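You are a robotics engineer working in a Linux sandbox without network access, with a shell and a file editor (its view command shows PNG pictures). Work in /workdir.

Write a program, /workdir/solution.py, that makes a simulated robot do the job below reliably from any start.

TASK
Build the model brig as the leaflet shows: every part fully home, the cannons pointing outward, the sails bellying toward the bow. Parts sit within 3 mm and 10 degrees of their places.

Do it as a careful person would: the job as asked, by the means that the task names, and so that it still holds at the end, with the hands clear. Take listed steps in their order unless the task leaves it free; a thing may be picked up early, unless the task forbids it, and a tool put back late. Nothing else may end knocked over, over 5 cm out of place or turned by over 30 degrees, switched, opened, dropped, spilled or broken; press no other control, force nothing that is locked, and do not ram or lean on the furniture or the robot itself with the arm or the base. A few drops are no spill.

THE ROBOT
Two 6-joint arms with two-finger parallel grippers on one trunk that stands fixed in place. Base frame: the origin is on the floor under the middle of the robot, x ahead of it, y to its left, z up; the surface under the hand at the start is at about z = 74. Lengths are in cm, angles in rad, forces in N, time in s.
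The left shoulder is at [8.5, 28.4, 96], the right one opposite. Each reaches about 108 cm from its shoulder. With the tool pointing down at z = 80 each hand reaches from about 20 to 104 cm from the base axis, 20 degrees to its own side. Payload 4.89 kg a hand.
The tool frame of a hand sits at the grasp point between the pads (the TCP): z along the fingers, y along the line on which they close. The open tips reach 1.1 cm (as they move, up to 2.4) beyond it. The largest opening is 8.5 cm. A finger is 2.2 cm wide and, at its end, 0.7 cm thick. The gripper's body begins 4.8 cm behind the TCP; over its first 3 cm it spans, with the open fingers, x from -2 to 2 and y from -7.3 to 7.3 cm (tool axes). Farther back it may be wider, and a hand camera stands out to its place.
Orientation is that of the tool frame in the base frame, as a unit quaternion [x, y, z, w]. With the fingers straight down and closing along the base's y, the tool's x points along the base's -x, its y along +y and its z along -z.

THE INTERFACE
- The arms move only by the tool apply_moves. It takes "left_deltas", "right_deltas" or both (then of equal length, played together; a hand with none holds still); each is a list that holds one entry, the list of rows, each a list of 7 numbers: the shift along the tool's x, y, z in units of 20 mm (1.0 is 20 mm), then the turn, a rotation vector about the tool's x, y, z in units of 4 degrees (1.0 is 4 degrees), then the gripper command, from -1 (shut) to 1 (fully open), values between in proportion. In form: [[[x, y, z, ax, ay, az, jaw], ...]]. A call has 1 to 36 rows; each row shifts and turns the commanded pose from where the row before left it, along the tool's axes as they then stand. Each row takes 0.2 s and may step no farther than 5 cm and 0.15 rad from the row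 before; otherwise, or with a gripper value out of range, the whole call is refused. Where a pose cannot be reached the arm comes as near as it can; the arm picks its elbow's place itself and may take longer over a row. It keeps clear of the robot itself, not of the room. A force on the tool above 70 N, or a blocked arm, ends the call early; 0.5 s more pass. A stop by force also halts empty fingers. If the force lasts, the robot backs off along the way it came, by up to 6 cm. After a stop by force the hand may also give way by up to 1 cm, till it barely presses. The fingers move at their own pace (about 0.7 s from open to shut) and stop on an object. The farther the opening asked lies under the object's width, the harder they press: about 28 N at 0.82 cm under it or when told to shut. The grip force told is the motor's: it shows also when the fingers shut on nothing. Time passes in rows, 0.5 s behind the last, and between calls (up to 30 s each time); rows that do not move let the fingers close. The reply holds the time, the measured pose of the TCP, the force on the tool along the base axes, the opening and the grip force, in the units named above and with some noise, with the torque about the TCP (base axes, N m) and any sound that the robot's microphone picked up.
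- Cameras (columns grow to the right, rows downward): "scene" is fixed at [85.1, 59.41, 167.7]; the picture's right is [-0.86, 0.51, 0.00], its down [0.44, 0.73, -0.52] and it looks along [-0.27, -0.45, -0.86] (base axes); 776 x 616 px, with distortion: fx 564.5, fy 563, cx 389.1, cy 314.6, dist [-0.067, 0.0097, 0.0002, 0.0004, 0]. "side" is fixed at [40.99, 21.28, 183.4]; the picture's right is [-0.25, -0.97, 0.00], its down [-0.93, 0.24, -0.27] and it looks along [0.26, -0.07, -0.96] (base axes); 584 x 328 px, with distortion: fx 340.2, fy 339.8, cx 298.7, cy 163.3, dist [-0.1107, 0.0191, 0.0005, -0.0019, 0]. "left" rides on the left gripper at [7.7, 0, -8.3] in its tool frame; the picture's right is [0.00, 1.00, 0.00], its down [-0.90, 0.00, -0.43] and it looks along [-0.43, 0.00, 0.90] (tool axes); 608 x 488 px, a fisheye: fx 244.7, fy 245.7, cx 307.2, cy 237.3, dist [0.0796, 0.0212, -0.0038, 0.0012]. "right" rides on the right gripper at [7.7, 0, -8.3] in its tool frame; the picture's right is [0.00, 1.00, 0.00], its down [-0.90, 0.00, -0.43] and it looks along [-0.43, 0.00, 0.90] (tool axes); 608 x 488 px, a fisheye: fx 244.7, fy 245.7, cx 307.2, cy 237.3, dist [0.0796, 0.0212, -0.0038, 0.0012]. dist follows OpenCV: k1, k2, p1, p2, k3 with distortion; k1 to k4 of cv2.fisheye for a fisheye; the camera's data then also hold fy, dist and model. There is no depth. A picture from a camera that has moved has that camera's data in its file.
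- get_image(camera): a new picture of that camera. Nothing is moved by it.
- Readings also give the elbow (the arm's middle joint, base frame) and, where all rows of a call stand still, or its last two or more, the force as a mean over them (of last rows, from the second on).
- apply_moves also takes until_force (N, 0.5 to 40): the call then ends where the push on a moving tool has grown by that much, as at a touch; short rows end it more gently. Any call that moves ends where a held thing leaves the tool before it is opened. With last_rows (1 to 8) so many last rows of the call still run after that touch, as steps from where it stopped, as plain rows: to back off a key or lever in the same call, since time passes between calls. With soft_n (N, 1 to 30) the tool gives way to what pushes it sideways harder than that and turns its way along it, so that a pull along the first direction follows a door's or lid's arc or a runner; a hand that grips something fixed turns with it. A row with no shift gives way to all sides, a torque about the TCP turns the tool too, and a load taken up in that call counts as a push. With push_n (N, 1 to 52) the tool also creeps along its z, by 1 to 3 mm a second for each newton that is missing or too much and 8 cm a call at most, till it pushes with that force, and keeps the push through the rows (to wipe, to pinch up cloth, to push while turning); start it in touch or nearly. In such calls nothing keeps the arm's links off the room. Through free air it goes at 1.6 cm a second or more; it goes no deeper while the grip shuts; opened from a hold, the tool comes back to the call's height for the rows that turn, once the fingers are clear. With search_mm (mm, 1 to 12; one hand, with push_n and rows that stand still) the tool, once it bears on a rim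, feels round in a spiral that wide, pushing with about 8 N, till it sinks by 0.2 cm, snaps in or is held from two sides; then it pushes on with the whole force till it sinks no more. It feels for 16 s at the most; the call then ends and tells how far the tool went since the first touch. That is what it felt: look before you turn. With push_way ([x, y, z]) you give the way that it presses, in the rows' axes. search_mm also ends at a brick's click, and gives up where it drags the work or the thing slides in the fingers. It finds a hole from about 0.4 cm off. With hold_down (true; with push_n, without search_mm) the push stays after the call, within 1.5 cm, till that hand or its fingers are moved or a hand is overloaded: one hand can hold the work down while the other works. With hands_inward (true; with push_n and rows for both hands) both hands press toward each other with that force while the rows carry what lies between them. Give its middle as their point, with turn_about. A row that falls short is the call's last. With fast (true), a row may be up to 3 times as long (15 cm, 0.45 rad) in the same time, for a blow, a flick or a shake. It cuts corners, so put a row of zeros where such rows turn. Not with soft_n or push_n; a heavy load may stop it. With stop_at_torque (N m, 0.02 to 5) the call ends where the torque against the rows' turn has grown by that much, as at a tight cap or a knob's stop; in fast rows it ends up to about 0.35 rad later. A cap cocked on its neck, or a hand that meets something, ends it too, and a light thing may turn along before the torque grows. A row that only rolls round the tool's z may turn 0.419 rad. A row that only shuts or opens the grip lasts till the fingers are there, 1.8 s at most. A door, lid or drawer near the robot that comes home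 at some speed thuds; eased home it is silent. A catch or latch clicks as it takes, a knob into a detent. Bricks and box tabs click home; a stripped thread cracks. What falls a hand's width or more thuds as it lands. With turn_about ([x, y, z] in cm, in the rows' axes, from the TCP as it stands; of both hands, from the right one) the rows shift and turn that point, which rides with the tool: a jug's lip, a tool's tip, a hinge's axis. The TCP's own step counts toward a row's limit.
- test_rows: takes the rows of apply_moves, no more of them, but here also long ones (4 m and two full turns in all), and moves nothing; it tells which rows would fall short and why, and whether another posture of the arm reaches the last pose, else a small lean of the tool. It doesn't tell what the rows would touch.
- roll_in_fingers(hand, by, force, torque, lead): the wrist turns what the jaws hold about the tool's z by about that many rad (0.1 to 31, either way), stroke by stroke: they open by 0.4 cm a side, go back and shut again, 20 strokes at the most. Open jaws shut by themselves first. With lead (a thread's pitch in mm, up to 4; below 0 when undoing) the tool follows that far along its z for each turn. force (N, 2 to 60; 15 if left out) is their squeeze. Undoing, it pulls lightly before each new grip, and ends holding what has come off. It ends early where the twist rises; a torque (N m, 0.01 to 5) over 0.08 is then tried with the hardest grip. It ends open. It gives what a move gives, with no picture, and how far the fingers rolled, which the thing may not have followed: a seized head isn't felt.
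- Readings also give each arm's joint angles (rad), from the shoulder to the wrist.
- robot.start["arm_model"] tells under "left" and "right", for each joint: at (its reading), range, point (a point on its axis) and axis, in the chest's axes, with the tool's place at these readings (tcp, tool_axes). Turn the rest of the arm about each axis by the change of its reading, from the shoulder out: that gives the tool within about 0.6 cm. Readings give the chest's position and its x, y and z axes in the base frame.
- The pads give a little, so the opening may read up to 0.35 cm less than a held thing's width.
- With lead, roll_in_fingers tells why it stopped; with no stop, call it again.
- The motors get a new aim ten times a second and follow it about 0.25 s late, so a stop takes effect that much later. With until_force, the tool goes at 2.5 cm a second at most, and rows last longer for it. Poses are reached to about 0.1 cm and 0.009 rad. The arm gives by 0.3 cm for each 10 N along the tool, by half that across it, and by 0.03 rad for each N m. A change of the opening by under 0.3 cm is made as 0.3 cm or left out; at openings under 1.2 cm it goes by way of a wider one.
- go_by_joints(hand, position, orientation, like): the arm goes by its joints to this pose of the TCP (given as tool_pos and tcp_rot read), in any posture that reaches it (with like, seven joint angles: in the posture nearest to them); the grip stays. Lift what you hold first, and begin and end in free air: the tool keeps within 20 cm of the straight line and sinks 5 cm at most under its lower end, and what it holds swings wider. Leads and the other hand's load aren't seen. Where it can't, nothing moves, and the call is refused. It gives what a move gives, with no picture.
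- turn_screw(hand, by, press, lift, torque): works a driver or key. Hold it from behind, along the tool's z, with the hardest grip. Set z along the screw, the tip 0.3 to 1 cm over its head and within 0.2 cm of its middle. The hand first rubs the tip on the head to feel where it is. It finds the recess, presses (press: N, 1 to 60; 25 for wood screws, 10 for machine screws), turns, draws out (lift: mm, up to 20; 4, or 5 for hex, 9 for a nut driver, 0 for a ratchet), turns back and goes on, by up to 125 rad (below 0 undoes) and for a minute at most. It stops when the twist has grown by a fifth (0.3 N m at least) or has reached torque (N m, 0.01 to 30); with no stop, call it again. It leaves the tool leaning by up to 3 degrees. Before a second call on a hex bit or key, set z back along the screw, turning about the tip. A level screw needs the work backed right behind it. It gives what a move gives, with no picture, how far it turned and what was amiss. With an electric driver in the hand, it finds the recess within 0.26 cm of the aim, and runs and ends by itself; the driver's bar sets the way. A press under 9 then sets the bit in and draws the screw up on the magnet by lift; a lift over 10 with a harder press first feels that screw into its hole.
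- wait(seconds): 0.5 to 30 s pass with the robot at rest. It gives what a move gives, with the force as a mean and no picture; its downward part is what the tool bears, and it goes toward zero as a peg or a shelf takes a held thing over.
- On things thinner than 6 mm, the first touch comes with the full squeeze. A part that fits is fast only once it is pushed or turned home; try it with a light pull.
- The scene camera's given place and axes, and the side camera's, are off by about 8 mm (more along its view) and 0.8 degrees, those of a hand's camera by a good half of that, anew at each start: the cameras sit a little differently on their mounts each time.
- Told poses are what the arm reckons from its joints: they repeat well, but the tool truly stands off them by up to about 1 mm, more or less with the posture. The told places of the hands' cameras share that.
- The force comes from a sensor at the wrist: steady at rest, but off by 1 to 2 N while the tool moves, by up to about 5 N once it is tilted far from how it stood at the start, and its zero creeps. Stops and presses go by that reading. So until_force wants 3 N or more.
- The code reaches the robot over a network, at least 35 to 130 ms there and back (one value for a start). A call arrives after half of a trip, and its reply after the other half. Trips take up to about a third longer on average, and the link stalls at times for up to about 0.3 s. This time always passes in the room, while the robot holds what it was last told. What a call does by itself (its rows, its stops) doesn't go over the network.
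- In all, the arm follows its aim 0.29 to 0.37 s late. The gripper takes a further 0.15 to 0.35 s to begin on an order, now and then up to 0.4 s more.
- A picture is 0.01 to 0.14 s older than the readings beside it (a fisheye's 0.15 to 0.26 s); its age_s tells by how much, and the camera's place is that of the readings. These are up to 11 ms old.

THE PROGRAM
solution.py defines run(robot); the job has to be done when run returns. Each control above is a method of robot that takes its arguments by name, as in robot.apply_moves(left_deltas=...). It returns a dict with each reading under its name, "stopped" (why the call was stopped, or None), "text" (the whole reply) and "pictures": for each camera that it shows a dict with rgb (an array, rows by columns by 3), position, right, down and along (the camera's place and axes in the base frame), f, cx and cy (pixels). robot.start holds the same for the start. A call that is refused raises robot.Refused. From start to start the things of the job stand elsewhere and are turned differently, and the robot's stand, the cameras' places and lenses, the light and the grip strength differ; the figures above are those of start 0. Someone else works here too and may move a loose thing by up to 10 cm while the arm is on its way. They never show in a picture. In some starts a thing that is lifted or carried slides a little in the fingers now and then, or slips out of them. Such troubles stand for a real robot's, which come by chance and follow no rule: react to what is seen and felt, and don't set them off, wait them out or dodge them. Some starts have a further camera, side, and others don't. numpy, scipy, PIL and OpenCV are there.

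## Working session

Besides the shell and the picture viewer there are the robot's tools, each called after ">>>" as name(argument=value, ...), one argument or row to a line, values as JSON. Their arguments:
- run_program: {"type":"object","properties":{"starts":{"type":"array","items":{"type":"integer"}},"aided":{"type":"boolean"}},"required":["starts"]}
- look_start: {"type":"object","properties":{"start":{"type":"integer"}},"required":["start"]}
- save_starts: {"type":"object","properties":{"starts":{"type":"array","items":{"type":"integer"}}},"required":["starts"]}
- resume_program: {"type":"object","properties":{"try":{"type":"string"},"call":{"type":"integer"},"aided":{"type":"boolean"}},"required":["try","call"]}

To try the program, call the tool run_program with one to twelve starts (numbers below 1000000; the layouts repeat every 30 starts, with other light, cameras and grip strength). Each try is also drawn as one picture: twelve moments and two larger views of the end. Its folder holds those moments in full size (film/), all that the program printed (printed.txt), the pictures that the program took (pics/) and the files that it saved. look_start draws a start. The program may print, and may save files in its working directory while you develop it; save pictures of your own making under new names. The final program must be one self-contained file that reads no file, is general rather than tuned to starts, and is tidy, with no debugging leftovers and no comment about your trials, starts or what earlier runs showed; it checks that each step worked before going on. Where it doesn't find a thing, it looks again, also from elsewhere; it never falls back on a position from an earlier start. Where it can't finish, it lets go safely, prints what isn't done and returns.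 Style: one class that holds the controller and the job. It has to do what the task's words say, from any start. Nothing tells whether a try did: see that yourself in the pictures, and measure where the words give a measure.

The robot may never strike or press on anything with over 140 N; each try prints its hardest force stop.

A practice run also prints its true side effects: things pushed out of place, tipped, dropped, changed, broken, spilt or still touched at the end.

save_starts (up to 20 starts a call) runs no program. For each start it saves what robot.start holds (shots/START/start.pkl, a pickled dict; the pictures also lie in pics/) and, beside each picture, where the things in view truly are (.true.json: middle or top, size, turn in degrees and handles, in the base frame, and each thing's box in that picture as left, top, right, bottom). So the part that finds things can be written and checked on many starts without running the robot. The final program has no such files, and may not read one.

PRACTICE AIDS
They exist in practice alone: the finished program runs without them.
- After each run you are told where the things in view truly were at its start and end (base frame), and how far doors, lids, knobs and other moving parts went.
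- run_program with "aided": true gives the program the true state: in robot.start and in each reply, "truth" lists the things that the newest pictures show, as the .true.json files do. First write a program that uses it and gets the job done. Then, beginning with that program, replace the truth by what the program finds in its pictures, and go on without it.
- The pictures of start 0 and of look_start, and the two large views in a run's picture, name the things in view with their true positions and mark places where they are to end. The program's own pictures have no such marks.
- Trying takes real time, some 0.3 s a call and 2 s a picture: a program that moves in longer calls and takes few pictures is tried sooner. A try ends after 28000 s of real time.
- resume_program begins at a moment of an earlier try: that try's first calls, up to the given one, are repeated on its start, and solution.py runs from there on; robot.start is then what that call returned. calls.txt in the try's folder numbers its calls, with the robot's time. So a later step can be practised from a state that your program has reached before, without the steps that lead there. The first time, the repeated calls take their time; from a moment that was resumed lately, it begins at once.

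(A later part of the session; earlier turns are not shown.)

View /workdir/v/m1.png

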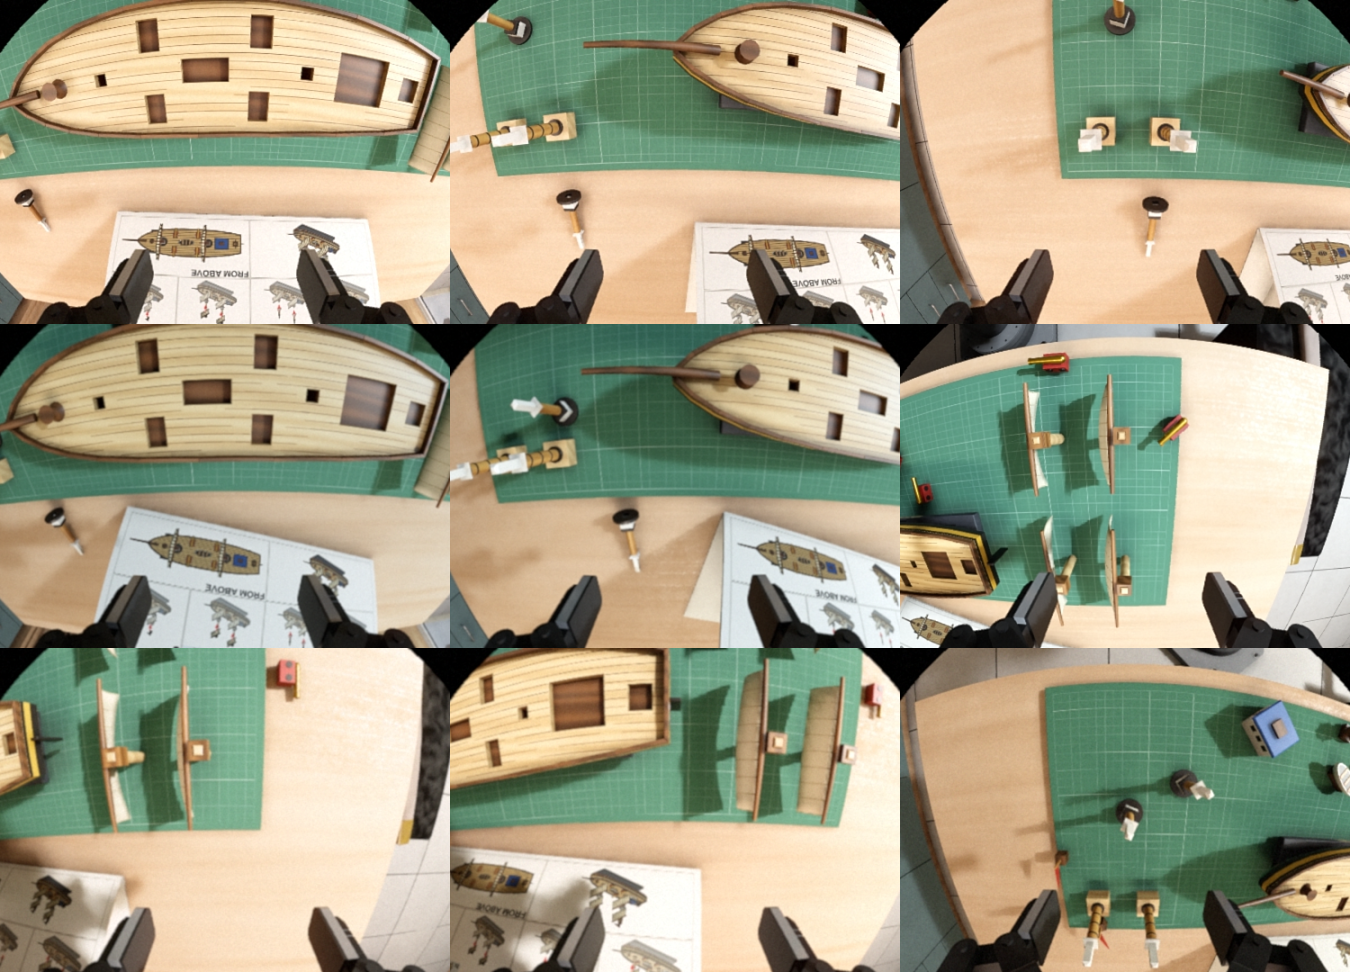

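```bash
cd /workdir && ls && wc -l src/* && cat src/a_* src/b_* src/c_*
```

```text
__pycache__
cam.py
deckfit.pkl
deckfit.py
deckfit2.py
dev_head.py
dev_tail.py
devbase.py
devlib.py
dims.py
exp_tail.py
lib.py
meas.py
meas2.py
mk.sh
mont.py
old
pics
rect.py
runs
shots
solution.py
src
start0
sumlog.py
t1.py
t2.py
t3.py
t4.py
t5.py
t6.py
v
   76 src/a_geom.py
  124 src/b_shape.py
  135 src/c_kit.py
  105 src/d_arm.py
   40 src/e_view.py
  159 src/f_edges.py
  185 src/m_job.py
   28 src/n_survey.py
   73 src/p_plan.py
  110 src/q_do.py
 1035 total
"""Builds the model brig of the leaflet with a two-armed robot.

Every part has a shape model. The hand cameras find the parts by fitting these models to their
pictures, a planner picks the hand and the grip that suit both the part and its seat, and the
part is eased into the seat by touch. Lengths are in cm, poses are 4 x 4 matrices.
"""
import functools
import itertools
from types import SimpleNamespace as Record

import cv2
import numpy as np
from scipy.spatial import ConvexHull
from scipy.spatial.transform import Rotation

cv2.setNumThreads(1)
X, Y, Z = np.eye(3)
HANDS = ('left', 'right')


# ---------------------------------------------------------------------------------- poses

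def norm(v):
    return np.sqrt((v * v).sum(-1))


def unit(v):
    return v / (norm(v)[..., None] + 1e-12)


def pose(at=(0, 0, 0), turn=(0, 0, 0)):
    """The pose with this place and this rotation vector."""
    out = np.eye(4)
    out[:3, :3] = cv2.Rodrigues(np.array(turn, float))[0]
    out[:3, 3] = at
    return out


def spin(axis, degrees):
    return pose(turn=np.radians(degrees) * axis)


def swing(start, end):
    """The smallest rotation that takes one direction to another."""
    axis = np.cross(start, end)
    angle = np.arctan2(norm(axis), start @ end)
    return pose(turn=angle * unit(axis if norm(axis) > 1e-9 else np.cross(start, (0.6, 0.8, 0))))


def nudged(place, shift=(0, 0, 0), turn=(0, 0, 0), about=None):
    """A pose turned about a point (its own origin if none is given) and shifted, in outer axes."""
    about = place[:3, 3] if about is None else about
    return pose(about + shift, turn) @ pose(-about) @ place


def inverse(p):
    out = np.eye(4)
    out[:3, :3] = p[:3, :3].T
    out[:3, 3] = -p[:3, 3] @ p[:3, :3]
    return out


def carry(p, points):
    """Points of a frame, seen from the frame in which it has the pose p."""
    return points @ p[:3, :3].T + p[:3, 3]


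def turn_of(p):
    return Rotation.from_matrix(p[:3, :3]).as_rotvec()


def angle_between(a, b):
    """The angle between two poses, in degrees."""
    return np.degrees(np.arccos(np.clip(((a[:3, :3] * b[:3, :3]).sum() - 1) / 2, -1, 1)))


# --------------------------------------------------------------------------------- shapes

def box(sx, sy, z0, z1, x=0.0, y=0.0):
    return np.array(list(itertools.product((x - sx / 2, x + sx / 2), (y - sy / 2, y + sy / 2), (z0, z1))))


def lathe(profile, start=(0, 0, 0), axis=Z, sides=16):
    """Rings (distance along the axis, radius) round an axis."""
    u = unit(np.cross(axis, Y if abs(axis[1]) < 0.9 else X))
    a = np.arange(sides)[:, None] * 2 * np.pi / sides
    ring = np.cos(a) * u + np.sin(a) * np.cross(axis, u)
    return np.concatenate([np.array(start) + t * axis + r * ring for t, r in profile])


def peg(side, z0, z1, taper):
    """A square peg whose end at z1 is chamfered."""
    tip = side - 1.2 * abs(taper)
    return np.vstack([box(side, side, z0, z1 - taper), box(tip, tip, z1, z1)])


def mirrored(points, axis):
    return np.vstack([points, np.array(points) * (1 - 2 * axis)])


def make_solid(pieces):
    """A rigid body made of convex pieces, each given by its corners."""
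    hulls = [ConvexHull(piece) for piece in pieces]
    faces = [np.unique(hull.equations.round(4) + 0.0, axis=0, return_inverse=True) for hull in hulls]
    corners = np.vstack(pieces)
    middle = (corners.min(0) + corners.max(0)) / 2
    return Record(hulls=hulls, face_of=[f[1].ravel() for f in faces], corners=corners, middle=middle,
                  planes=np.vstack([f[0] for f in faces]).astype(np.float32),
                  first=np.cumsum([0] + [len(f[0]) for f in faces[:-1]]), radius=norm(corners - middle).max())


def distance(solid, points):
    """How far points lie outside a solid (a little too short off its corners)."""
    above = solid.planes[:, :3] @ points.astype(np.float32).T + solid.planes[:, 3:]
    return np.min([piece.max(0) for piece in np.split(above, solid.first[1:])], axis=0)


def hides(solid, points, eye, grown=-0.015):
    """Which points the solid, grown by so much, hides from the eye."""
    out = np.zeros(len(points), bool)
    near = np.flatnonzero(norm(np.cross(unit(points - eye), solid.middle - eye)) < solid.radius + 0.3)
    if len(near):
        offset = solid.planes[:, 3] - np.float32(grown)
        a = points[near].astype(np.float32) @ solid.planes[:, :3].T + offset
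        b = solid.planes[:, :3] @ eye.astype(np.float32) + offset
        t = a / (a - b + np.float32(1e-9))
        enters = np.maximum.reduceat(np.where(a > 0, np.where(b > 0, 2, t), 0), solid.first, axis=1)
        leaves = np.minimum.reduceat(np.where((a <= 0) & (b > 0), t, 1), solid.first, axis=1)
        out[near] = (enters < leaves).any(1)
    return out


def edge_points(hull, face_of, planes, spacing):
    """Rows of point, way along the edge, its two faces and whether it is a sharp one."""
    rows = []
    for i, j in zip(*np.nonzero(face_of[:, None] < face_of[hull.neighbors])):
        f, g = face_of[i], face_of[hull.neighbors[i, j]]
        a, b = hull.points[np.delete(hull.simplices[i], j)]
        count = max(1, round(norm(b - a) / spacing))
        rest = [*unit(b - a), f, g, planes[f, :3] @ planes[g, :3] < 0.8]
        rows += [[*(a + (k + 0.5) / count * (b - a)), *rest] for k in range(count)]
    return np.array(rows)


def skin_points(hull, spacing):
    """Rows of point, normal and the area that it stands for."""
    a, b, c = hull.points[hull.simplices].transpose(1, 0, 2)
    area = norm(np.cross(b - a, c - a)) / 2
    k = np.arange(max(6, round(area.sum() / spacing ** 2)))
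    i = np.searchsorted(np.cumsum(area), (k + 0.5) / len(k) * area.sum())
    u, v = np.sqrt((k * 0.7549 + 0.5) % 1)[:, None], ((k * 0.5698 + 0.5) % 1)[:, None]
    at = a[i] + u * (b[i] - a[i] + v * (c[i] - b[i]))
    return np.c_[at, hull.equations[i, :3], np.full(len(k), area.sum() / len(k))]


def make_shape(pieces, spacing):
    """A solid of painted pieces, with points spread over its edges and its skin."""
    shape = make_solid([corners for corners, _ in pieces])
    edges, skin = [], []
    for hull, face_of, first, (_, paint) in zip(shape.hulls, shape.face_of, shape.first, pieces):
        rows = edge_points(hull, face_of + first, shape.planes, min(spacing, 0.5) / 2)
        edges.append(np.c_[rows, np.full(len(rows), paint != 'cloth')])
        rows = skin_points(hull, spacing)
        skin.append(np.c_[rows, np.full(len(rows), list(PAINTS).index(paint))])
    edges, skin = np.vstack(edges), np.vstack(skin)
    edges = edges[distance(shape, edges[:, :3]) > -0.02]
    skin = skin[distance(shape, skin[:, :3] + 0.01 * skin[:, 3:6]) > 0]
    cloud = np.vstack([edges[edges[:, 8] > 0, :3], skin[:, :3], shape.corners])
    shape.cloud = cloud[np.unique(np.round(cloud / spacing), axis=0, return_index=True)[1]]
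    edges = edges[edges[:, 9] > 0]
    shape.edge_at, shape.edge_way = edges[:, :3], edges[:, 3:6]
    shape.edge_faces, shape.edge_sharp = edges[:, 6:8].astype(int), edges[:, 8] > 0
    shape.skin_at, shape.skin_way = skin[:, :3], skin[:, 3:6]
    shape.skin_area, shape.skin_paint = skin[:, 6], skin[:, 7].astype(int)
    shape.shown = None
    return shape


def outline(shape, eye):
    """The edge points that show from the eye, and the ways along them."""
    front = (shape.planes[:, :3] @ eye + shape.planes[:, 3] > 0)[shape.edge_faces]
    i = np.flatnonzero((front[:, 0] != front[:, 1]) | (front[:, 0] & shape.edge_sharp))
    i = i[~hides(shape, shape.edge_at[i], eye)]
    return shape.edge_at[i], shape.edge_way[i]


ROUND = np.array([[np.sqrt(1 - z * z) * np.cos(2.4 * k), np.sqrt(1 - z * z) * np.sin(2.4 * k), z]
                  for k, z in enumerate(np.linspace(-0.993, 0.993, 140))])


def shown_areas(shape, ways):
    """How much of each skin point's area shows to eyes far out along these ways."""
    if shape.shown is None:
        shape.shown = np.maximum(ROUND @ shape.skin_way.T, 0) * shape.skin_area
        for way, areas in zip(ROUND, shape.shown):
            i = np.flatnonzero(areas)
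            areas[i] *= ~hides(shape, shape.skin_at[i], shape.middle + 40 * way)
    return shape.shown[(ways @ ROUND.T).argmax(-1)]


# -------------------------------------------------------------------------------- the kit

TABLE_TOP, MAT_TOP, DECK_TOP = 74.0, 74.8, 82.1

# The deck's pockets in the hull's frame (x to the bow): middle and size.
POCKETS = {'helm': [(-16.80, 0, 1.86, 2.06)], 'deck house': [(-11.70, 0, 4.65, 4.06)],
           'boat': [(1.33, 0, 3.64, 1.85)], 'mast': [(10.09, 0, 0.98, 0.98), (-6.72, 0, 0.98, 0.98)],
           'cannon': [(x, y, 1.64, 2.44) for x in (5.58, -2.91) for y in (2.9, -2.9)]}
GUNWALE = np.array([(-18.9, 3.3), (-14.6, 4.25), (-9.7, 4.85), (-4.9, 5.2), (0, 5.28), (4.9, 5.2),
                    (9.7, 4.72), (14.6, 3.5), (17.5, 1.95), (19.8, 0.3)])


def hull_pieces():
    def ring(z, length=1.0, beam=1.0):
        return mirrored(np.c_[GUNWALE * (length, beam), np.full(len(GUNWALE), z)], Y)
    pieces = [(np.vstack([ring(0, 0.99, 0.97), ring(-0.1)]), 'tan'),
              (np.vstack([ring(-0.1), ring(-2.5, 0.97, 0.97), ring(-5.6, 0.8, 0.6)]), 'black'),
              (box(22, 8, -7.3, -5.6), 'black'), (lathe([(0, 0.85), (1.4, 0.8)], (14.4, 0, 0), sides=8), 'brown'),
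              (lathe([(0, 0.36), (10.2, 0.25)], (16.3, 0, 0.8), unit(np.array([4, 0, 1])), 6), 'brown')]
    outer, inner = ring(0), ring(0, 0.975, 0.92)
    order = [*range(len(GUNWALE)), *range(2 * len(GUNWALE) - 1, len(GUNWALE) - 1, -1)]
    for pair in zip(order, np.roll(order, 1)):
        foot = np.vstack([outer[list(pair)], inner[list(pair)]])
        pieces.append((np.vstack([foot, foot + 0.7 * Z]), 'brown'))
    return pieces + [(box(sx, sy, -0.05, 0.004, x, y), 'brown') for row in POCKETS.values() for x, y, sx, sy in row]


def cannon_pieces():
    barrel = lathe([(-1.35, 0.05), (-1.23, 0.3), (-0.94, 0.42), (2.6, 0.29)], (0, 0, 1.98), Y, 12)
    wheels = [(lathe([(-0.84, 0.4), (0.84, 0.4)], (0, y, 0.9), X, 10), 'black') for y in (-0.7, 0.7)]
    return [(box(1.6, 2.4, 0, 1.6), 'red'), (barrel, 'brass')] + wheels


def boat_pieces():
    def oval(profile, length, beam):
        return lathe(profile, sides=24) * (length, beam, 1)
    return [(box(3.6, 1.8, 0, 1.15), 'brown'), (oval([(1.15, 0.55), (1.6, 0.98), (2.37, 1)], 2.96, 1.11), 'white'),
            (oval([(2.27, 1), (2.38, 1)], 2.68, 0.9), 'black')] + \
           [(box(0.5, 1.7, 2.3, 2.42, x), 'tan') for x in (-1.3, 0, 1.3)]


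def house_pieces():
    roof = np.vstack([box(5.0, 4.2, 3.0, 3.24), box(4.72, 3.92, 3.4, 3.4)])
    return [(box(4.6, 4.0, 0, 3.0), 'white'), (roof, 'blue'), (box(1.78, 1.38, 3.4, 3.75), 'brown'),
            (box(4.64, 1.0, 0.78, 2.6), 'brown')] + \
           [(box(0.71, 4.04, 1.7, 2.48, x), 'black') for x in (-1.29, 0, 1.29)]


def helm_pieces():
    return [(box(1.8, 2.0, 0, 1.0), 'brown'), (lathe([(-0.13, 1.22), (0.13, 1.22)], (0, 0, 2.6), X), 'wheel')] + \
           [(box(0.39, 1.05, 1.0, 3.07, x), 'brown') for x in (-0.705, 0.705)]


def mast_pieces():
    bands = [(lathe([(z - 0.09, 0.62), (z + 0.09, 0.62)], sides=12), 'black') for z in (3.9, 5.9, 7.7)]
    return [(peg(0.92, 2.2, 0, -0.2), 'black'), (lathe([(2.2, 0.93), (2.5, 0.93)]), 'black'),
            (lathe([(2.5, 0.61), (8.8, 0.58)], sides=12), 'tan'), (box(1.65, 1.65, 8.8, 9.05), 'white'),
            (peg(0.8, 9.05, 12.2, 0.2), 'white')] + bands


def topmast_pieces():
    return [(lathe([(0, 1.7), (0.4, 1.7)], sides=24), 'black'), (box(1.6, 1.6, 0.4, 1.6), 'white'),
            (box(1.57, 1.57, 1.6, 2.0), 'black'), (lathe([(2.0, 0.46), (6.27, 0.45)], sides=12), 'tan'),
            (box(1.35, 1.35, 6.27, 6.5), 'white'), (peg(0.6, 6.5, 9.5, 0.3), 'white')]


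def sail_pieces(collar, span, drop):
    ahead = collar / 2 + 0.25
    yard = lathe([(-span, 0.2), (0, 0.31), (span, 0.2)], (ahead, 0, 0.88), Y, 10)
    seams = [np.array([(0.1 * belly, y, 0.65), (0.6 + 0.85 * belly, y, -0.45 * drop),
                       (0.55 + 0.8 * belly, y, 0.8 * belly - drop)]) + ahead * X
             for y, belly in zip(np.linspace(-0.93, 0.93, 5) * span, (0, 0.75, 1, 0.75, 0))]
    cloths = [(np.vstack(seams[i:i + 2]), 'cloth') for i in range(4)]
    return [(box(collar, collar, 0, 1.66), 'brown'), (yard, 'brown')] + cloths


def pennant_pieces():
    flag = np.vstack([box(0, 0.12, 2.66, 3.86, 0.15), box(0, 0.12, 3.18, 3.22, 3.27)])
    return [(box(1.4, 1.4, 0, 1.78), 'brown'), (lathe([(1.78, 0.14), (4.0, 0.14)], sides=8), 'tan'), (flag, 'red')]


def make_kind(name, pieces, symmetry, depth, faces, stand=None, eye_side=(0, 0, 0)):
    """A kind of part.

    symmetry: in how many ways it fits its seat; depth: how far it slides in; faces: where to grip
    it (closing axis, width, middle, half breadth, half height, reluctance); stand: the pieces of what
    it is kept on and how high it sits there; eye_side: from where its seat shows past it.
    """
    return Record(name=name, shape=make_shape(pieces, 0.3), depth=depth, faces=faces, eye_side=np.array(eye_side),
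                  variants=[spin(Z, 360 / symmetry * i) for i in range(symmetry)], grips=None, rests=None,
                  stand=stand and Record(shape=make_shape(stand[0], 0.4), place=pose(-stand[1] * Z)))


def make_kinds():
    def square(width, z, half_height, reluctance):
        return [(axis, width, (0, 0, z), width / 2, half_height, reluctance) for axis in (X, Y)]

    def sail(name, collar, span, drop):
        post = [(lathe([(0, 0.6), (5.22, 0.6)], sides=10), 'tan')]
        return make_kind(name, sail_pieces(collar, span, drop), 1, 3.1,
                         [(Y, collar, (0, 0, 0.83), collar / 2, 0.83, 0)], (post, 5.22), -X)

    kinds = [make_kind('cannon', cannon_pieces(), 1, 0.5,
                       [(X, 1.6, (0, 0, 0.8), 1.2, 0.8, 0), (Y, 4.1, (0, 0.7, 1.98), 0.25, 0.25, 2)]),
             make_kind('boat', boat_pieces(), 2, 0.5, [(Y, 2.2, (0, 0, 1.9), 0.9, 0.45, 0)]),
             make_kind('deck house', house_pieces(), 2, 0.5,
                       [(Y, 4.2, (0, 0, 2.6), 1.5, 0.65, 0), (X, 5.0, (0, 0, 2.6), 1.5, 0.65, 0.4)]),
             make_kind('helm', helm_pieces(), 2, 0.5,
                       [(X, 1.8, (0, 0, 2.0), 0.52, 1.05, 0), (Y, 2.9, (0, 0, 2.65), 0.2, 0.3, 2)]),
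             make_kind('mast', mast_pieces(), 4, 2.1, square(0.8, 10.5, 1.45, 0),
                       ([(box(3, 3, 0, 2.2), 'tan')], 0)),
             sail('wide sail', 1.64, 7.1, 3.9),
             make_kind('topmast', topmast_pieces(), 4, 1.4, square(0.6, 7.85, 1.35, 0) + square(1.6, 1.2, 0.8, 1)),
             sail('narrow sail', 1.44, 5.3, 3.5),
             make_kind('pennant', pennant_pieces(), 1, 1.35, square(1.4, 0.9, 0.88, 0))]
    return {kind.name: kind for kind in kinds}


def make_seats(kinds):
    """The leaflet's steps, each a list of seats: for which kind, on which other seat's part, and where."""
    def on_deck(name):
        return [Record(kind=kinds[name], on=None, part=None,
                       offset=pose((x, y, -kinds[name].depth)) @ spin(Z, 180 * (y < 0)))
                for x, y, _, _ in POCKETS[name]]

    def above(name, seats, height):
        return [Record(kind=kinds[name], on=seat, part=None, offset=pose(height * Z)) for seat in seats]

    masts = on_deck('mast')
    topmasts = above('topmast', masts, 10.82)
    return [on_deck('cannon'), on_deck('boat'), on_deck('deck house'), on_deck('helm'), masts,
            above('wide sail', masts, 9.08), topmasts, above('narrow sail', topmasts, 6.5),
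            above('pennant', topmasts, 8.16)]
```

```bash
cd /workdir && cat src/d_* src/e_* src/f_*
```

```text
# ------------------------------------------------------------------------------- the arms

CAMERA = np.array([7.7, 0, -8.3])
DOWN = np.diag([-1.0, 1, -1, 1])
FULL_OPENING = 8.5


def tip_of(opening):
    """How far the fingertips reach beyond the TCP."""
    return np.sqrt(5.75 ** 2 - (opening / 2 - 0.57) ** 2) - 3.3


def hand_solid(opening):
    """Fingers, gripper, camera and wrist in the tool's frame."""
    return _hand_solid(round(float(np.clip(opening, 0, FULL_OPENING)), 1))


@functools.lru_cache(maxsize=None)
def _hand_solid(opening):
    y, z = opening / 2, tip_of(opening)
    pad = [(1.1, y, z), (1.1, y + 0.75, z), (1.1, y, z - 3.75), (1.1, y + 0.75, z - 3.75)]
    back = [(0.8, y + 0.75, z - 0.6), (0.8, y + 1.3, z - 2.2), (0.8, y + 1.4, z - 4), (0.8, y + 0.6, z - 4)]
    links = [(1.95, y + 0.5, z - 4.2), (1.95, y + 1.6, z - 3.7), (1.95, y + 3.2, z - 4.6), (1.95, y + 3.2, z - 5.7),
             (1.95, 0.6, -8), (1.95, 6.2 + y / 4, -7.5), (1.95, 5.5, -10.5)]
    fingers = [mirrored(piece, X) * (1, side, 1) for piece in (pad, back, links) for side in (1, -1)]
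    body = np.vstack([box(4, 4, -4.8, -4.8), lathe([(-7.5, 3.9), (-14, 4.1)], sides=8)])
    camera = np.vstack([box(4.2, 4.4, -11.5, -9.0, 8.4), box(2, 4.4, -7.9, -7.9, 9.0), box(2, 4, -13.5, -11, 3.5)])
    solid = make_solid(fingers + [body, lathe([(-14, 4.4), (-30, 4.8)], sides=8), camera])
    solid.screen = make_solid(fingers + [body])
    return solid


def arm_posture(hand, tool):
    """The elbow, the wrist's two joints, the hand's roll and the reach to spare; None if out of reach."""
    side = 1 if hand == 'right' else -1
    base, along = np.array([6.0, -42.0 * side, 96.0]), tool[:3, 2]
    wrist = tool[:3, 3] - 24.2 * along
    x, y, _ = wrist - base
    if np.hypot(x, y) < 25:
        return None
    azimuth = np.arctan2(y, x) - side * np.arcsin(13.4 / np.hypot(x, y))
    outward, left = np.array([np.cos(azimuth), np.sin(azimuth), 0]), np.array([-np.sin(azimuth), np.cos(azimuth), 0])
    link = np.cross(along, left)
    if norm(link) < 0.4:
        return None
    link = unit(link)
    bend = wrist - 10 * link - 13.4 * side * left
    span = norm(bend - base)
    roll = np.arctan2(tool[:3, 1] @ link, -tool[:3, 0] @ link)
    if not 25 < span < 81.2 or abs(roll) > 2.98 or link @ outward < -0.3:
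        return None
    rise = np.arctan2(bend[2] - base[2], (bend - base) @ outward)
    rise += np.arccos((span ** 2 + 42.5 ** 2 - 39.2 ** 2) / (2 * 42.5 * span))
    elbow = base + 42.5 * (np.cos(rise) * outward + np.sin(rise) * Z)
    return Record(joints=np.array([elbow, bend, wrist - 10 * link, wrist]), roll=roll, spare=81.7 - span)


def grips_of(kind):
    """The ways to hold a part: the tool's pose in its frame, the width and how poor the hold is."""
    if kind.grips is None:
        tools, widths, costs = [], [], []
        for axis, width, middle, breadth, height, reluctance in kind.faces:
            a, b = np.meshgrid(*[np.linspace(-0.9, 0.9, 9)] * 2)
            patch = a.reshape(-1, 1) * breadth * np.cross(axis, Z) + b.reshape(-1, 1) * height * Z
            ample = min(4 * breadth * height, 2.2 * min(2 * breadth, 2.2))
            for tilt, sense in itertools.product(range(0, 360, 15), (1, -1)):
                frame = pose(middle)
                frame[:3, :3] = spin(axis, tilt)[:3, :3] @ np.c_[np.cross(Z, sense * axis), sense * axis, -Z]
                x, _, z = (patch @ frame[:3, :3]).T
                for aside, reach in itertools.product((0, 0.5, -0.5, 0.9, -0.9), (-0.4, -0.15, 0.1, 0.35, 0.6, 0.9, 1.2)):
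                    area = np.mean((abs(x - aside) < 1.1) & (z < reach)) * 4 * breadth * height
                    if area > min(0.8, 0.7 * ample) and reach < z.max() + 0.45:
                        tools.append(frame @ pose((aside, 0, reach - tip_of(width))))
                        widths.append(width)
                        costs.append(reluctance + 1.2 * (1 - min(area / ample, 1)) + 0.4 * abs(aside) - 0.02 * reach)
        kind.grips = Record(tools=np.array(tools), widths=np.array(widths), costs=np.array(costs), fits={})
    return kind.grips


def grip_fits(kind, i):
    """Whether the fingers get to this grip without touching the rest of the part."""
    grips = kind.grips
    if i not in grips.fits:
        cloud = carry(inverse(grips.tools[i]), kind.shape.cloud)
        solid = hand_solid(grips.widths[i] + 0.6)
        grips.fits[i] = all(distance(solid, cloud + back * Z).min() > 0.1 for back in (0, 1.5))
    return grips.fits[i]


def between(start, end, stride, winding=0):
    """Poses from start to end, at most a row apart; the hand rolls `winding` more full turns."""
    tilt = swing(start[:3, 2], end[:3, 2])
    rest = inverse(tilt @ start) @ end
    roll, tilt = np.arctan2(rest[1, 0], rest[0, 0]) + 2 * np.pi * winding, turn_of(tilt)
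    shift = end[:3, 3] - start[:3, 3]
    count = int(max(norm(shift) / stride, np.hypot(roll, norm(tilt)) / 0.14)) + 1
    return [nudged(start, t * shift, t * tilt) @ pose(turn=t * roll * Z) for t in np.arange(1, count + 1) / count]


def aiming(target, away, yaw, tilt):
    """The tool's pose that has its camera look at a target from so far, leaning by `tilt` degrees."""
    tool = spin(Z, yaw) @ DOWN @ spin(Y, -tilt)
    return pose(target - carry(tool, CAMERA + away * Z)) @ tool


# ------------------------------------------------------------------------------- pictures

def make_view(picture, mount, screens=()):
    """One picture of a hand's fisheye camera, with the solids known to stand before it."""
    told = pose(picture['position'])
    told[:3, :3] = Rotation.from_matrix(np.c_[picture['right'], picture['down'], picture['along']]).as_matrix()
    return Record(rgb=picture['rgb'], told=told, pose=told @ mount, screens=list(screens), lens=picture['dist'],
                  focal=np.array([picture['f'], picture['fy']]), centre=np.array([picture['cx'], picture['cy']]),
                  smooth=cv2.GaussianBlur(picture['rgb'], (0, 0), 0.6))


def project(view, points):
    q = (points - view.pose[:3, 3]) @ view.pose[:3, :3]
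    r = np.sqrt(q[..., 0] ** 2 + q[..., 1] ** 2) + 1e-9
    t = np.arctan2(r, q[..., 2])
    k, s = view.lens, np.minimum(t * t, 3)
    bent = t * (1 + s * (k[0] + s * (k[1] + s * (k[2] + s * k[3]))))
    return q[..., :2] * (bent / r)[..., None] * view.focal + view.centre


def in_frame(view, pixels):
    height, width = view.rgb.shape[:2]
    return ((norm(pixels - view.centre) < 1.2 * view.focal[0]) & (pixels > 4).all(-1)
            & (pixels[..., 0] < width - 5) & (pixels[..., 1] < height - 5))


def sees(view, points, others=()):
    """Which points lie in the picture, hidden neither by the hand nor by these other solids."""
    seen = in_frame(view, project(view, points))
    for solid, place in itertools.chain(view.screens, others):
        back, i = inverse(place), np.flatnonzero(seen)
        seen[i] = ~hides(solid, carry(back, points[i]), carry(back, view.pose[:3, 3]), 0.03)
    return seen


def sample(image, pixels):
    pixels = pixels.astype(np.float32)
    return cv2.remap(image, pixels[..., 0], pixels[..., 1], cv2.INTER_LINEAR, None, cv2.BORDER_REPLICATE)


# ------------------------------------------------------------------------ fitting by edges

def measure_edges(view, points, ways, reach, rising=False):
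    """Looks up to `reach` pixels across each edge point for the edge in the picture.

    Gives how the point's picture moves across the edge as the point moves, how many pixels
    off the edge was found, and how clear it is. `rising` edges go from dark to light.
    """
    at = project(view, points)
    along = unit(project(view, points + 0.01 * ways) - at)
    across = along[:, ::-1] * (-1, 1)
    offsets = np.arange(-reach - 1, reach + 1.1, 0.5)
    line = at[:, None] + offsets[:, None] * across[:, None]
    colours = sum(sample(view.smooth, line + k * along[:, None]) / 3 for k in (-1.2, 0, 1.2))
    change = colours[:, 2:] - colours[:, :-2]
    slope = np.maximum(change.sum(-1), 0) / 1.7 if rising else norm(change)
    before, peak, after, offsets = slope[:, :-2], slope[:, 1:-1], slope[:, 2:], offsets[2:-2]
    merit = (peak >= before) * (peak > after) * peak / (peak + (80 if rising else 25))
    pick = np.arange(len(at)), (merit * np.exp(-(offsets / reach) ** 2 / (3 if rising else 1))).argmax(1)
    before, peak, after = before[pick], peak[pick], after[pick]
    miss = offsets[pick[1]] + np.clip(0.25 * (before - after) / (before - 2 * peak + after - 1e-6), -0.3, 0.3)
    faint = 14 * np.sqrt(colours.mean((1, 2)) / 100 + 0.3)
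    gain = np.stack([((project(view, points + 0.01 * axis) - at) * across).sum(1) * 100 for axis in (X, Y, Z)], 1)
    return gain, miss, (merit[pick] > 0) * peak ** 2 / (peak ** 2 + faint ** 2)


def solve_robustly(slopes, misses, weights, stiffness, offset, scale):
    """The step that best removes the misses, heedless of strays, while a spring holds offset + step."""
    step = np.zeros(slopes.shape[1])
    for _ in range(6):
        w = weights / (1 + ((misses - slopes @ step) / scale) ** 2)
        step = np.linalg.solve(slopes.T @ (slopes * w[:, None]) + stiffness,
                               slopes.T @ (w * misses) - stiffness @ offset)
    return step


def springs(shifts, degrees, axes=np.eye(4)):
    """The stiffness of a pose that is known to about so many cm and degrees along these axes."""
    both = np.kron(np.eye(2), axes[:3, :3])
    return both @ np.diag(np.r_[shifts, np.radians(degrees)] ** -2.0) @ both.T


def fit_edges(shape, place, views, stiffness, others=(), about=None, reaches=(4, 3, 2, 1.5, 1.5)):
    """Moves a shape till its edges lie on those in the pictures. Gives its pose and the share that do."""
    about = carry(place, shape.middle) if about is None else about
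    moved, share = np.zeros(6), 0.0
    for reach in reaches:
        now, rows = nudged(place, moved[:3], moved[3:], about), []
        for view in views:
            at, way = outline(shape, carry(inverse(now), view.pose[:3, 3]))
            at, way = carry(now, at), way @ now[:3, :3].T
            seen = sees(view, at, others)
            if seen.any():
                gain, miss, clear = measure_edges(view, at[seen], way[seen], reach)
                rows.append(np.c_[gain, np.cross(at[seen] - about - moved[:3], gain), miss, clear])
        if not rows:
            return place, 0.0
        slopes, misses, clear = np.split(np.vstack(rows), [6, 7], axis=1)
        step = solve_robustly(slopes, misses[:, 0], clear[:, 0], stiffness, moved, 0.3 * reach)
        share = (clear[:, 0] * (abs(misses[:, 0] - slopes @ step) < 0.8)).sum() / (len(clear) + 10)
        moved += step
    return nudged(place, moved[:3], moved[3:], about), share


def pocket_rims():
    """Points on the rims of the deck's pockets, and the ways along them (the pocket on the left)."""
    at, ways = [], []
    for x, y, sx, sy in itertools.chain(*POCKETS.values()):
        corners = np.array([(-1, -1, 0), (1, -1, 0), (1, 1, 0), (-1, 1, 0)]) * (sx / 2, sy / 2, 0) + (x, y, 0)
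        for a, b in zip(corners, np.roll(corners, -1, 0)):
            steps = np.linspace(0.2, norm(b - a) - 0.2, round(norm(b - a) / 0.2))
            at += [a + t * unit(b - a) for t in steps]
            ways += [unit(b - a)] * len(steps)
    return np.array(at), np.array(ways)


RIMS = pocket_rims()


def measure_rims(view, hull, reach, others=()):
    """measure_edges for the pockets' rims. A wide look takes only the rims that hide their walls."""
    at, ways, eye = carry(hull, RIMS[0]), RIMS[1] @ hull[:3, :3].T, view.pose[:3, 3]
    use = sees(view, at, others) & (norm(at - eye) < (40 if reach > 2 else 27))
    if reach > 3:
        use &= (np.cross(ways, Z) * (eye - at)).sum(1) > -1
    if not use.any():
        return np.zeros((0, 3)), np.zeros((0, 3)), np.zeros(0), np.zeros(0)
    return at[use], *measure_edges(view, at[use], ways[use], reach, rising=True)


def calibrate(views, hull):
    """Fits the hull's pose and how one hand's camera truly sits. Gives both and the share of rims met."""
    stiffness = np.diag(np.r_[0.5, 0.5, 0.5, 0.01, 0.01, 0.01, 3, 3, 0.02, 0.1, [0.015] * 3 * len(views)] ** -2.0)
    found = np.zeros(len(stiffness))
    for reach in (12, 12, 8, 8, 5, 3, 2, 2, 1.5, 1.5):
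        rows = []
        for i, view in enumerate(views):
            view.pose = view.told @ pose(found[:3], found[3:6])
            place = nudged(hull, found[6:9] + found[10 + 3 * i:13 + 3 * i], found[9] * Z)
            at, gain, miss, clear = measure_rims(view, place, reach)
            own, axes = np.zeros((len(at), 3 * len(views))), view.pose[:3, :3]
            own[:, 3 * i:3 * i + 3] = gain
            rows.append(np.c_[-gain @ axes, np.cross(gain, at - view.pose[:3, 3]) @ axes, gain,
                              np.cross(at - place[:3, 3], gain)[:, 2], own, miss, clear])
        rows = np.vstack(rows)
        step = solve_robustly(rows[:, :-2], rows[:, -2], rows[:, -1], stiffness, found, 0.3 * reach)
        found += step
    met = (abs(rows[:, -2] - rows[:, :-2] @ step) < 0.8) & (rows[:, -1] > 0.3)
    return nudged(hull, found[6:9], found[9] * Z), pose(found[:3], found[3:6]), met.sum() / (len(met) + 100)


def floor_grid(corner, size, cell, height):
    """Points of a level grid; rows run with y and columns with x."""
    x, y = np.meshgrid(*[corner[i] + np.arange(round(size[i] / cell)) * cell for i in (0, 1)])
    return np.dstack([x, y, np.full(x.shape, height)])


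def rectified(view, grid, image):
    """An image of this view drawn on a grid, and where the view sees the grid."""
    coarse = grid[::3, ::3]
    seen = sees(view, coarse.reshape(-1, 3)).reshape(coarse.shape[:2])
    seen = seen.repeat(3, 0).repeat(3, 1)[:grid.shape[0], :grid.shape[1]]
    return sample(image, project(view, grid)).astype(np.float32), seen


def find_hull(views, near=None):
    """The hull's pose, by the pattern of its light deck with the dark pockets, and how well that matches."""
    cell, half = 0.4, 60
    corner, size = ((25, -65), (100, 140)) if near is None else (near[:2, 3] - 30, (60, 60))
    grid = floor_grid(corner, size, cell, DECK_TOP)
    total, count = np.zeros(grid.shape[:2], np.float32), np.zeros(grid.shape[:2], np.float32)
    for view in views:
        red, seen = rectified(view, grid, np.ascontiguousarray(view.smooth[..., 0]))
        weight = seen * (20 / norm(grid - view.pose[:3, 3])) ** 4
        total += weight * red / (red[seen].mean() if seen.any() else 1)
        count += weight
    light = ((total + 1e-6) / (count + 1e-6)).astype(np.float32)

    def match(yaw):
        def fill(image, corners, value):
            pixels = carry(spin(Z, yaw), corners)[:, :2] / cell + half
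            cv2.fillConvexPoly(image, cv2.convexHull(np.int32(pixels * 16)), value, shift=4)
        pattern, area = np.zeros((2, 2 * half + 1, 2 * half + 1), np.float32)
        deck = mirrored(np.c_[GUNWALE, np.zeros(len(GUNWALE))], Y)
        fill(area, deck * (1.08, 1.3, 1), 1)
        fill(pattern, deck * (0.97, 0.9, 1), 1)
        for x, y, sx, sy in itertools.chain(*POCKETS.values()):
            fill(pattern, box(sx - cell, sy - cell, 0, 0, x, y), 0)
        pattern = (pattern - pattern[area > 0].mean()) * area
        sums = [cv2.matchTemplate(a, b, cv2.TM_CCORR) for a, b in ((light, pattern), (light, area), (light ** 2, area))]
        scatter = np.maximum(sums[2] - sums[1] ** 2 / area.sum(), 0.01 * area.sum())
        _, best, _, (column, row) = cv2.minMaxLoc(np.float32(sums[0] / np.sqrt(scatter * (pattern ** 2).sum())))
        return best, yaw, tuple(grid[row + half, column + half])

    _, yaw, _ = max(map(match, range(0, 360, 6) if near is None else [np.degrees(turn_of(near)[2])]))
    best, yaw, at = max(map(match, yaw + np.arange(-4, 5)))
    return pose(at) @ spin(Z, yaw), best
```

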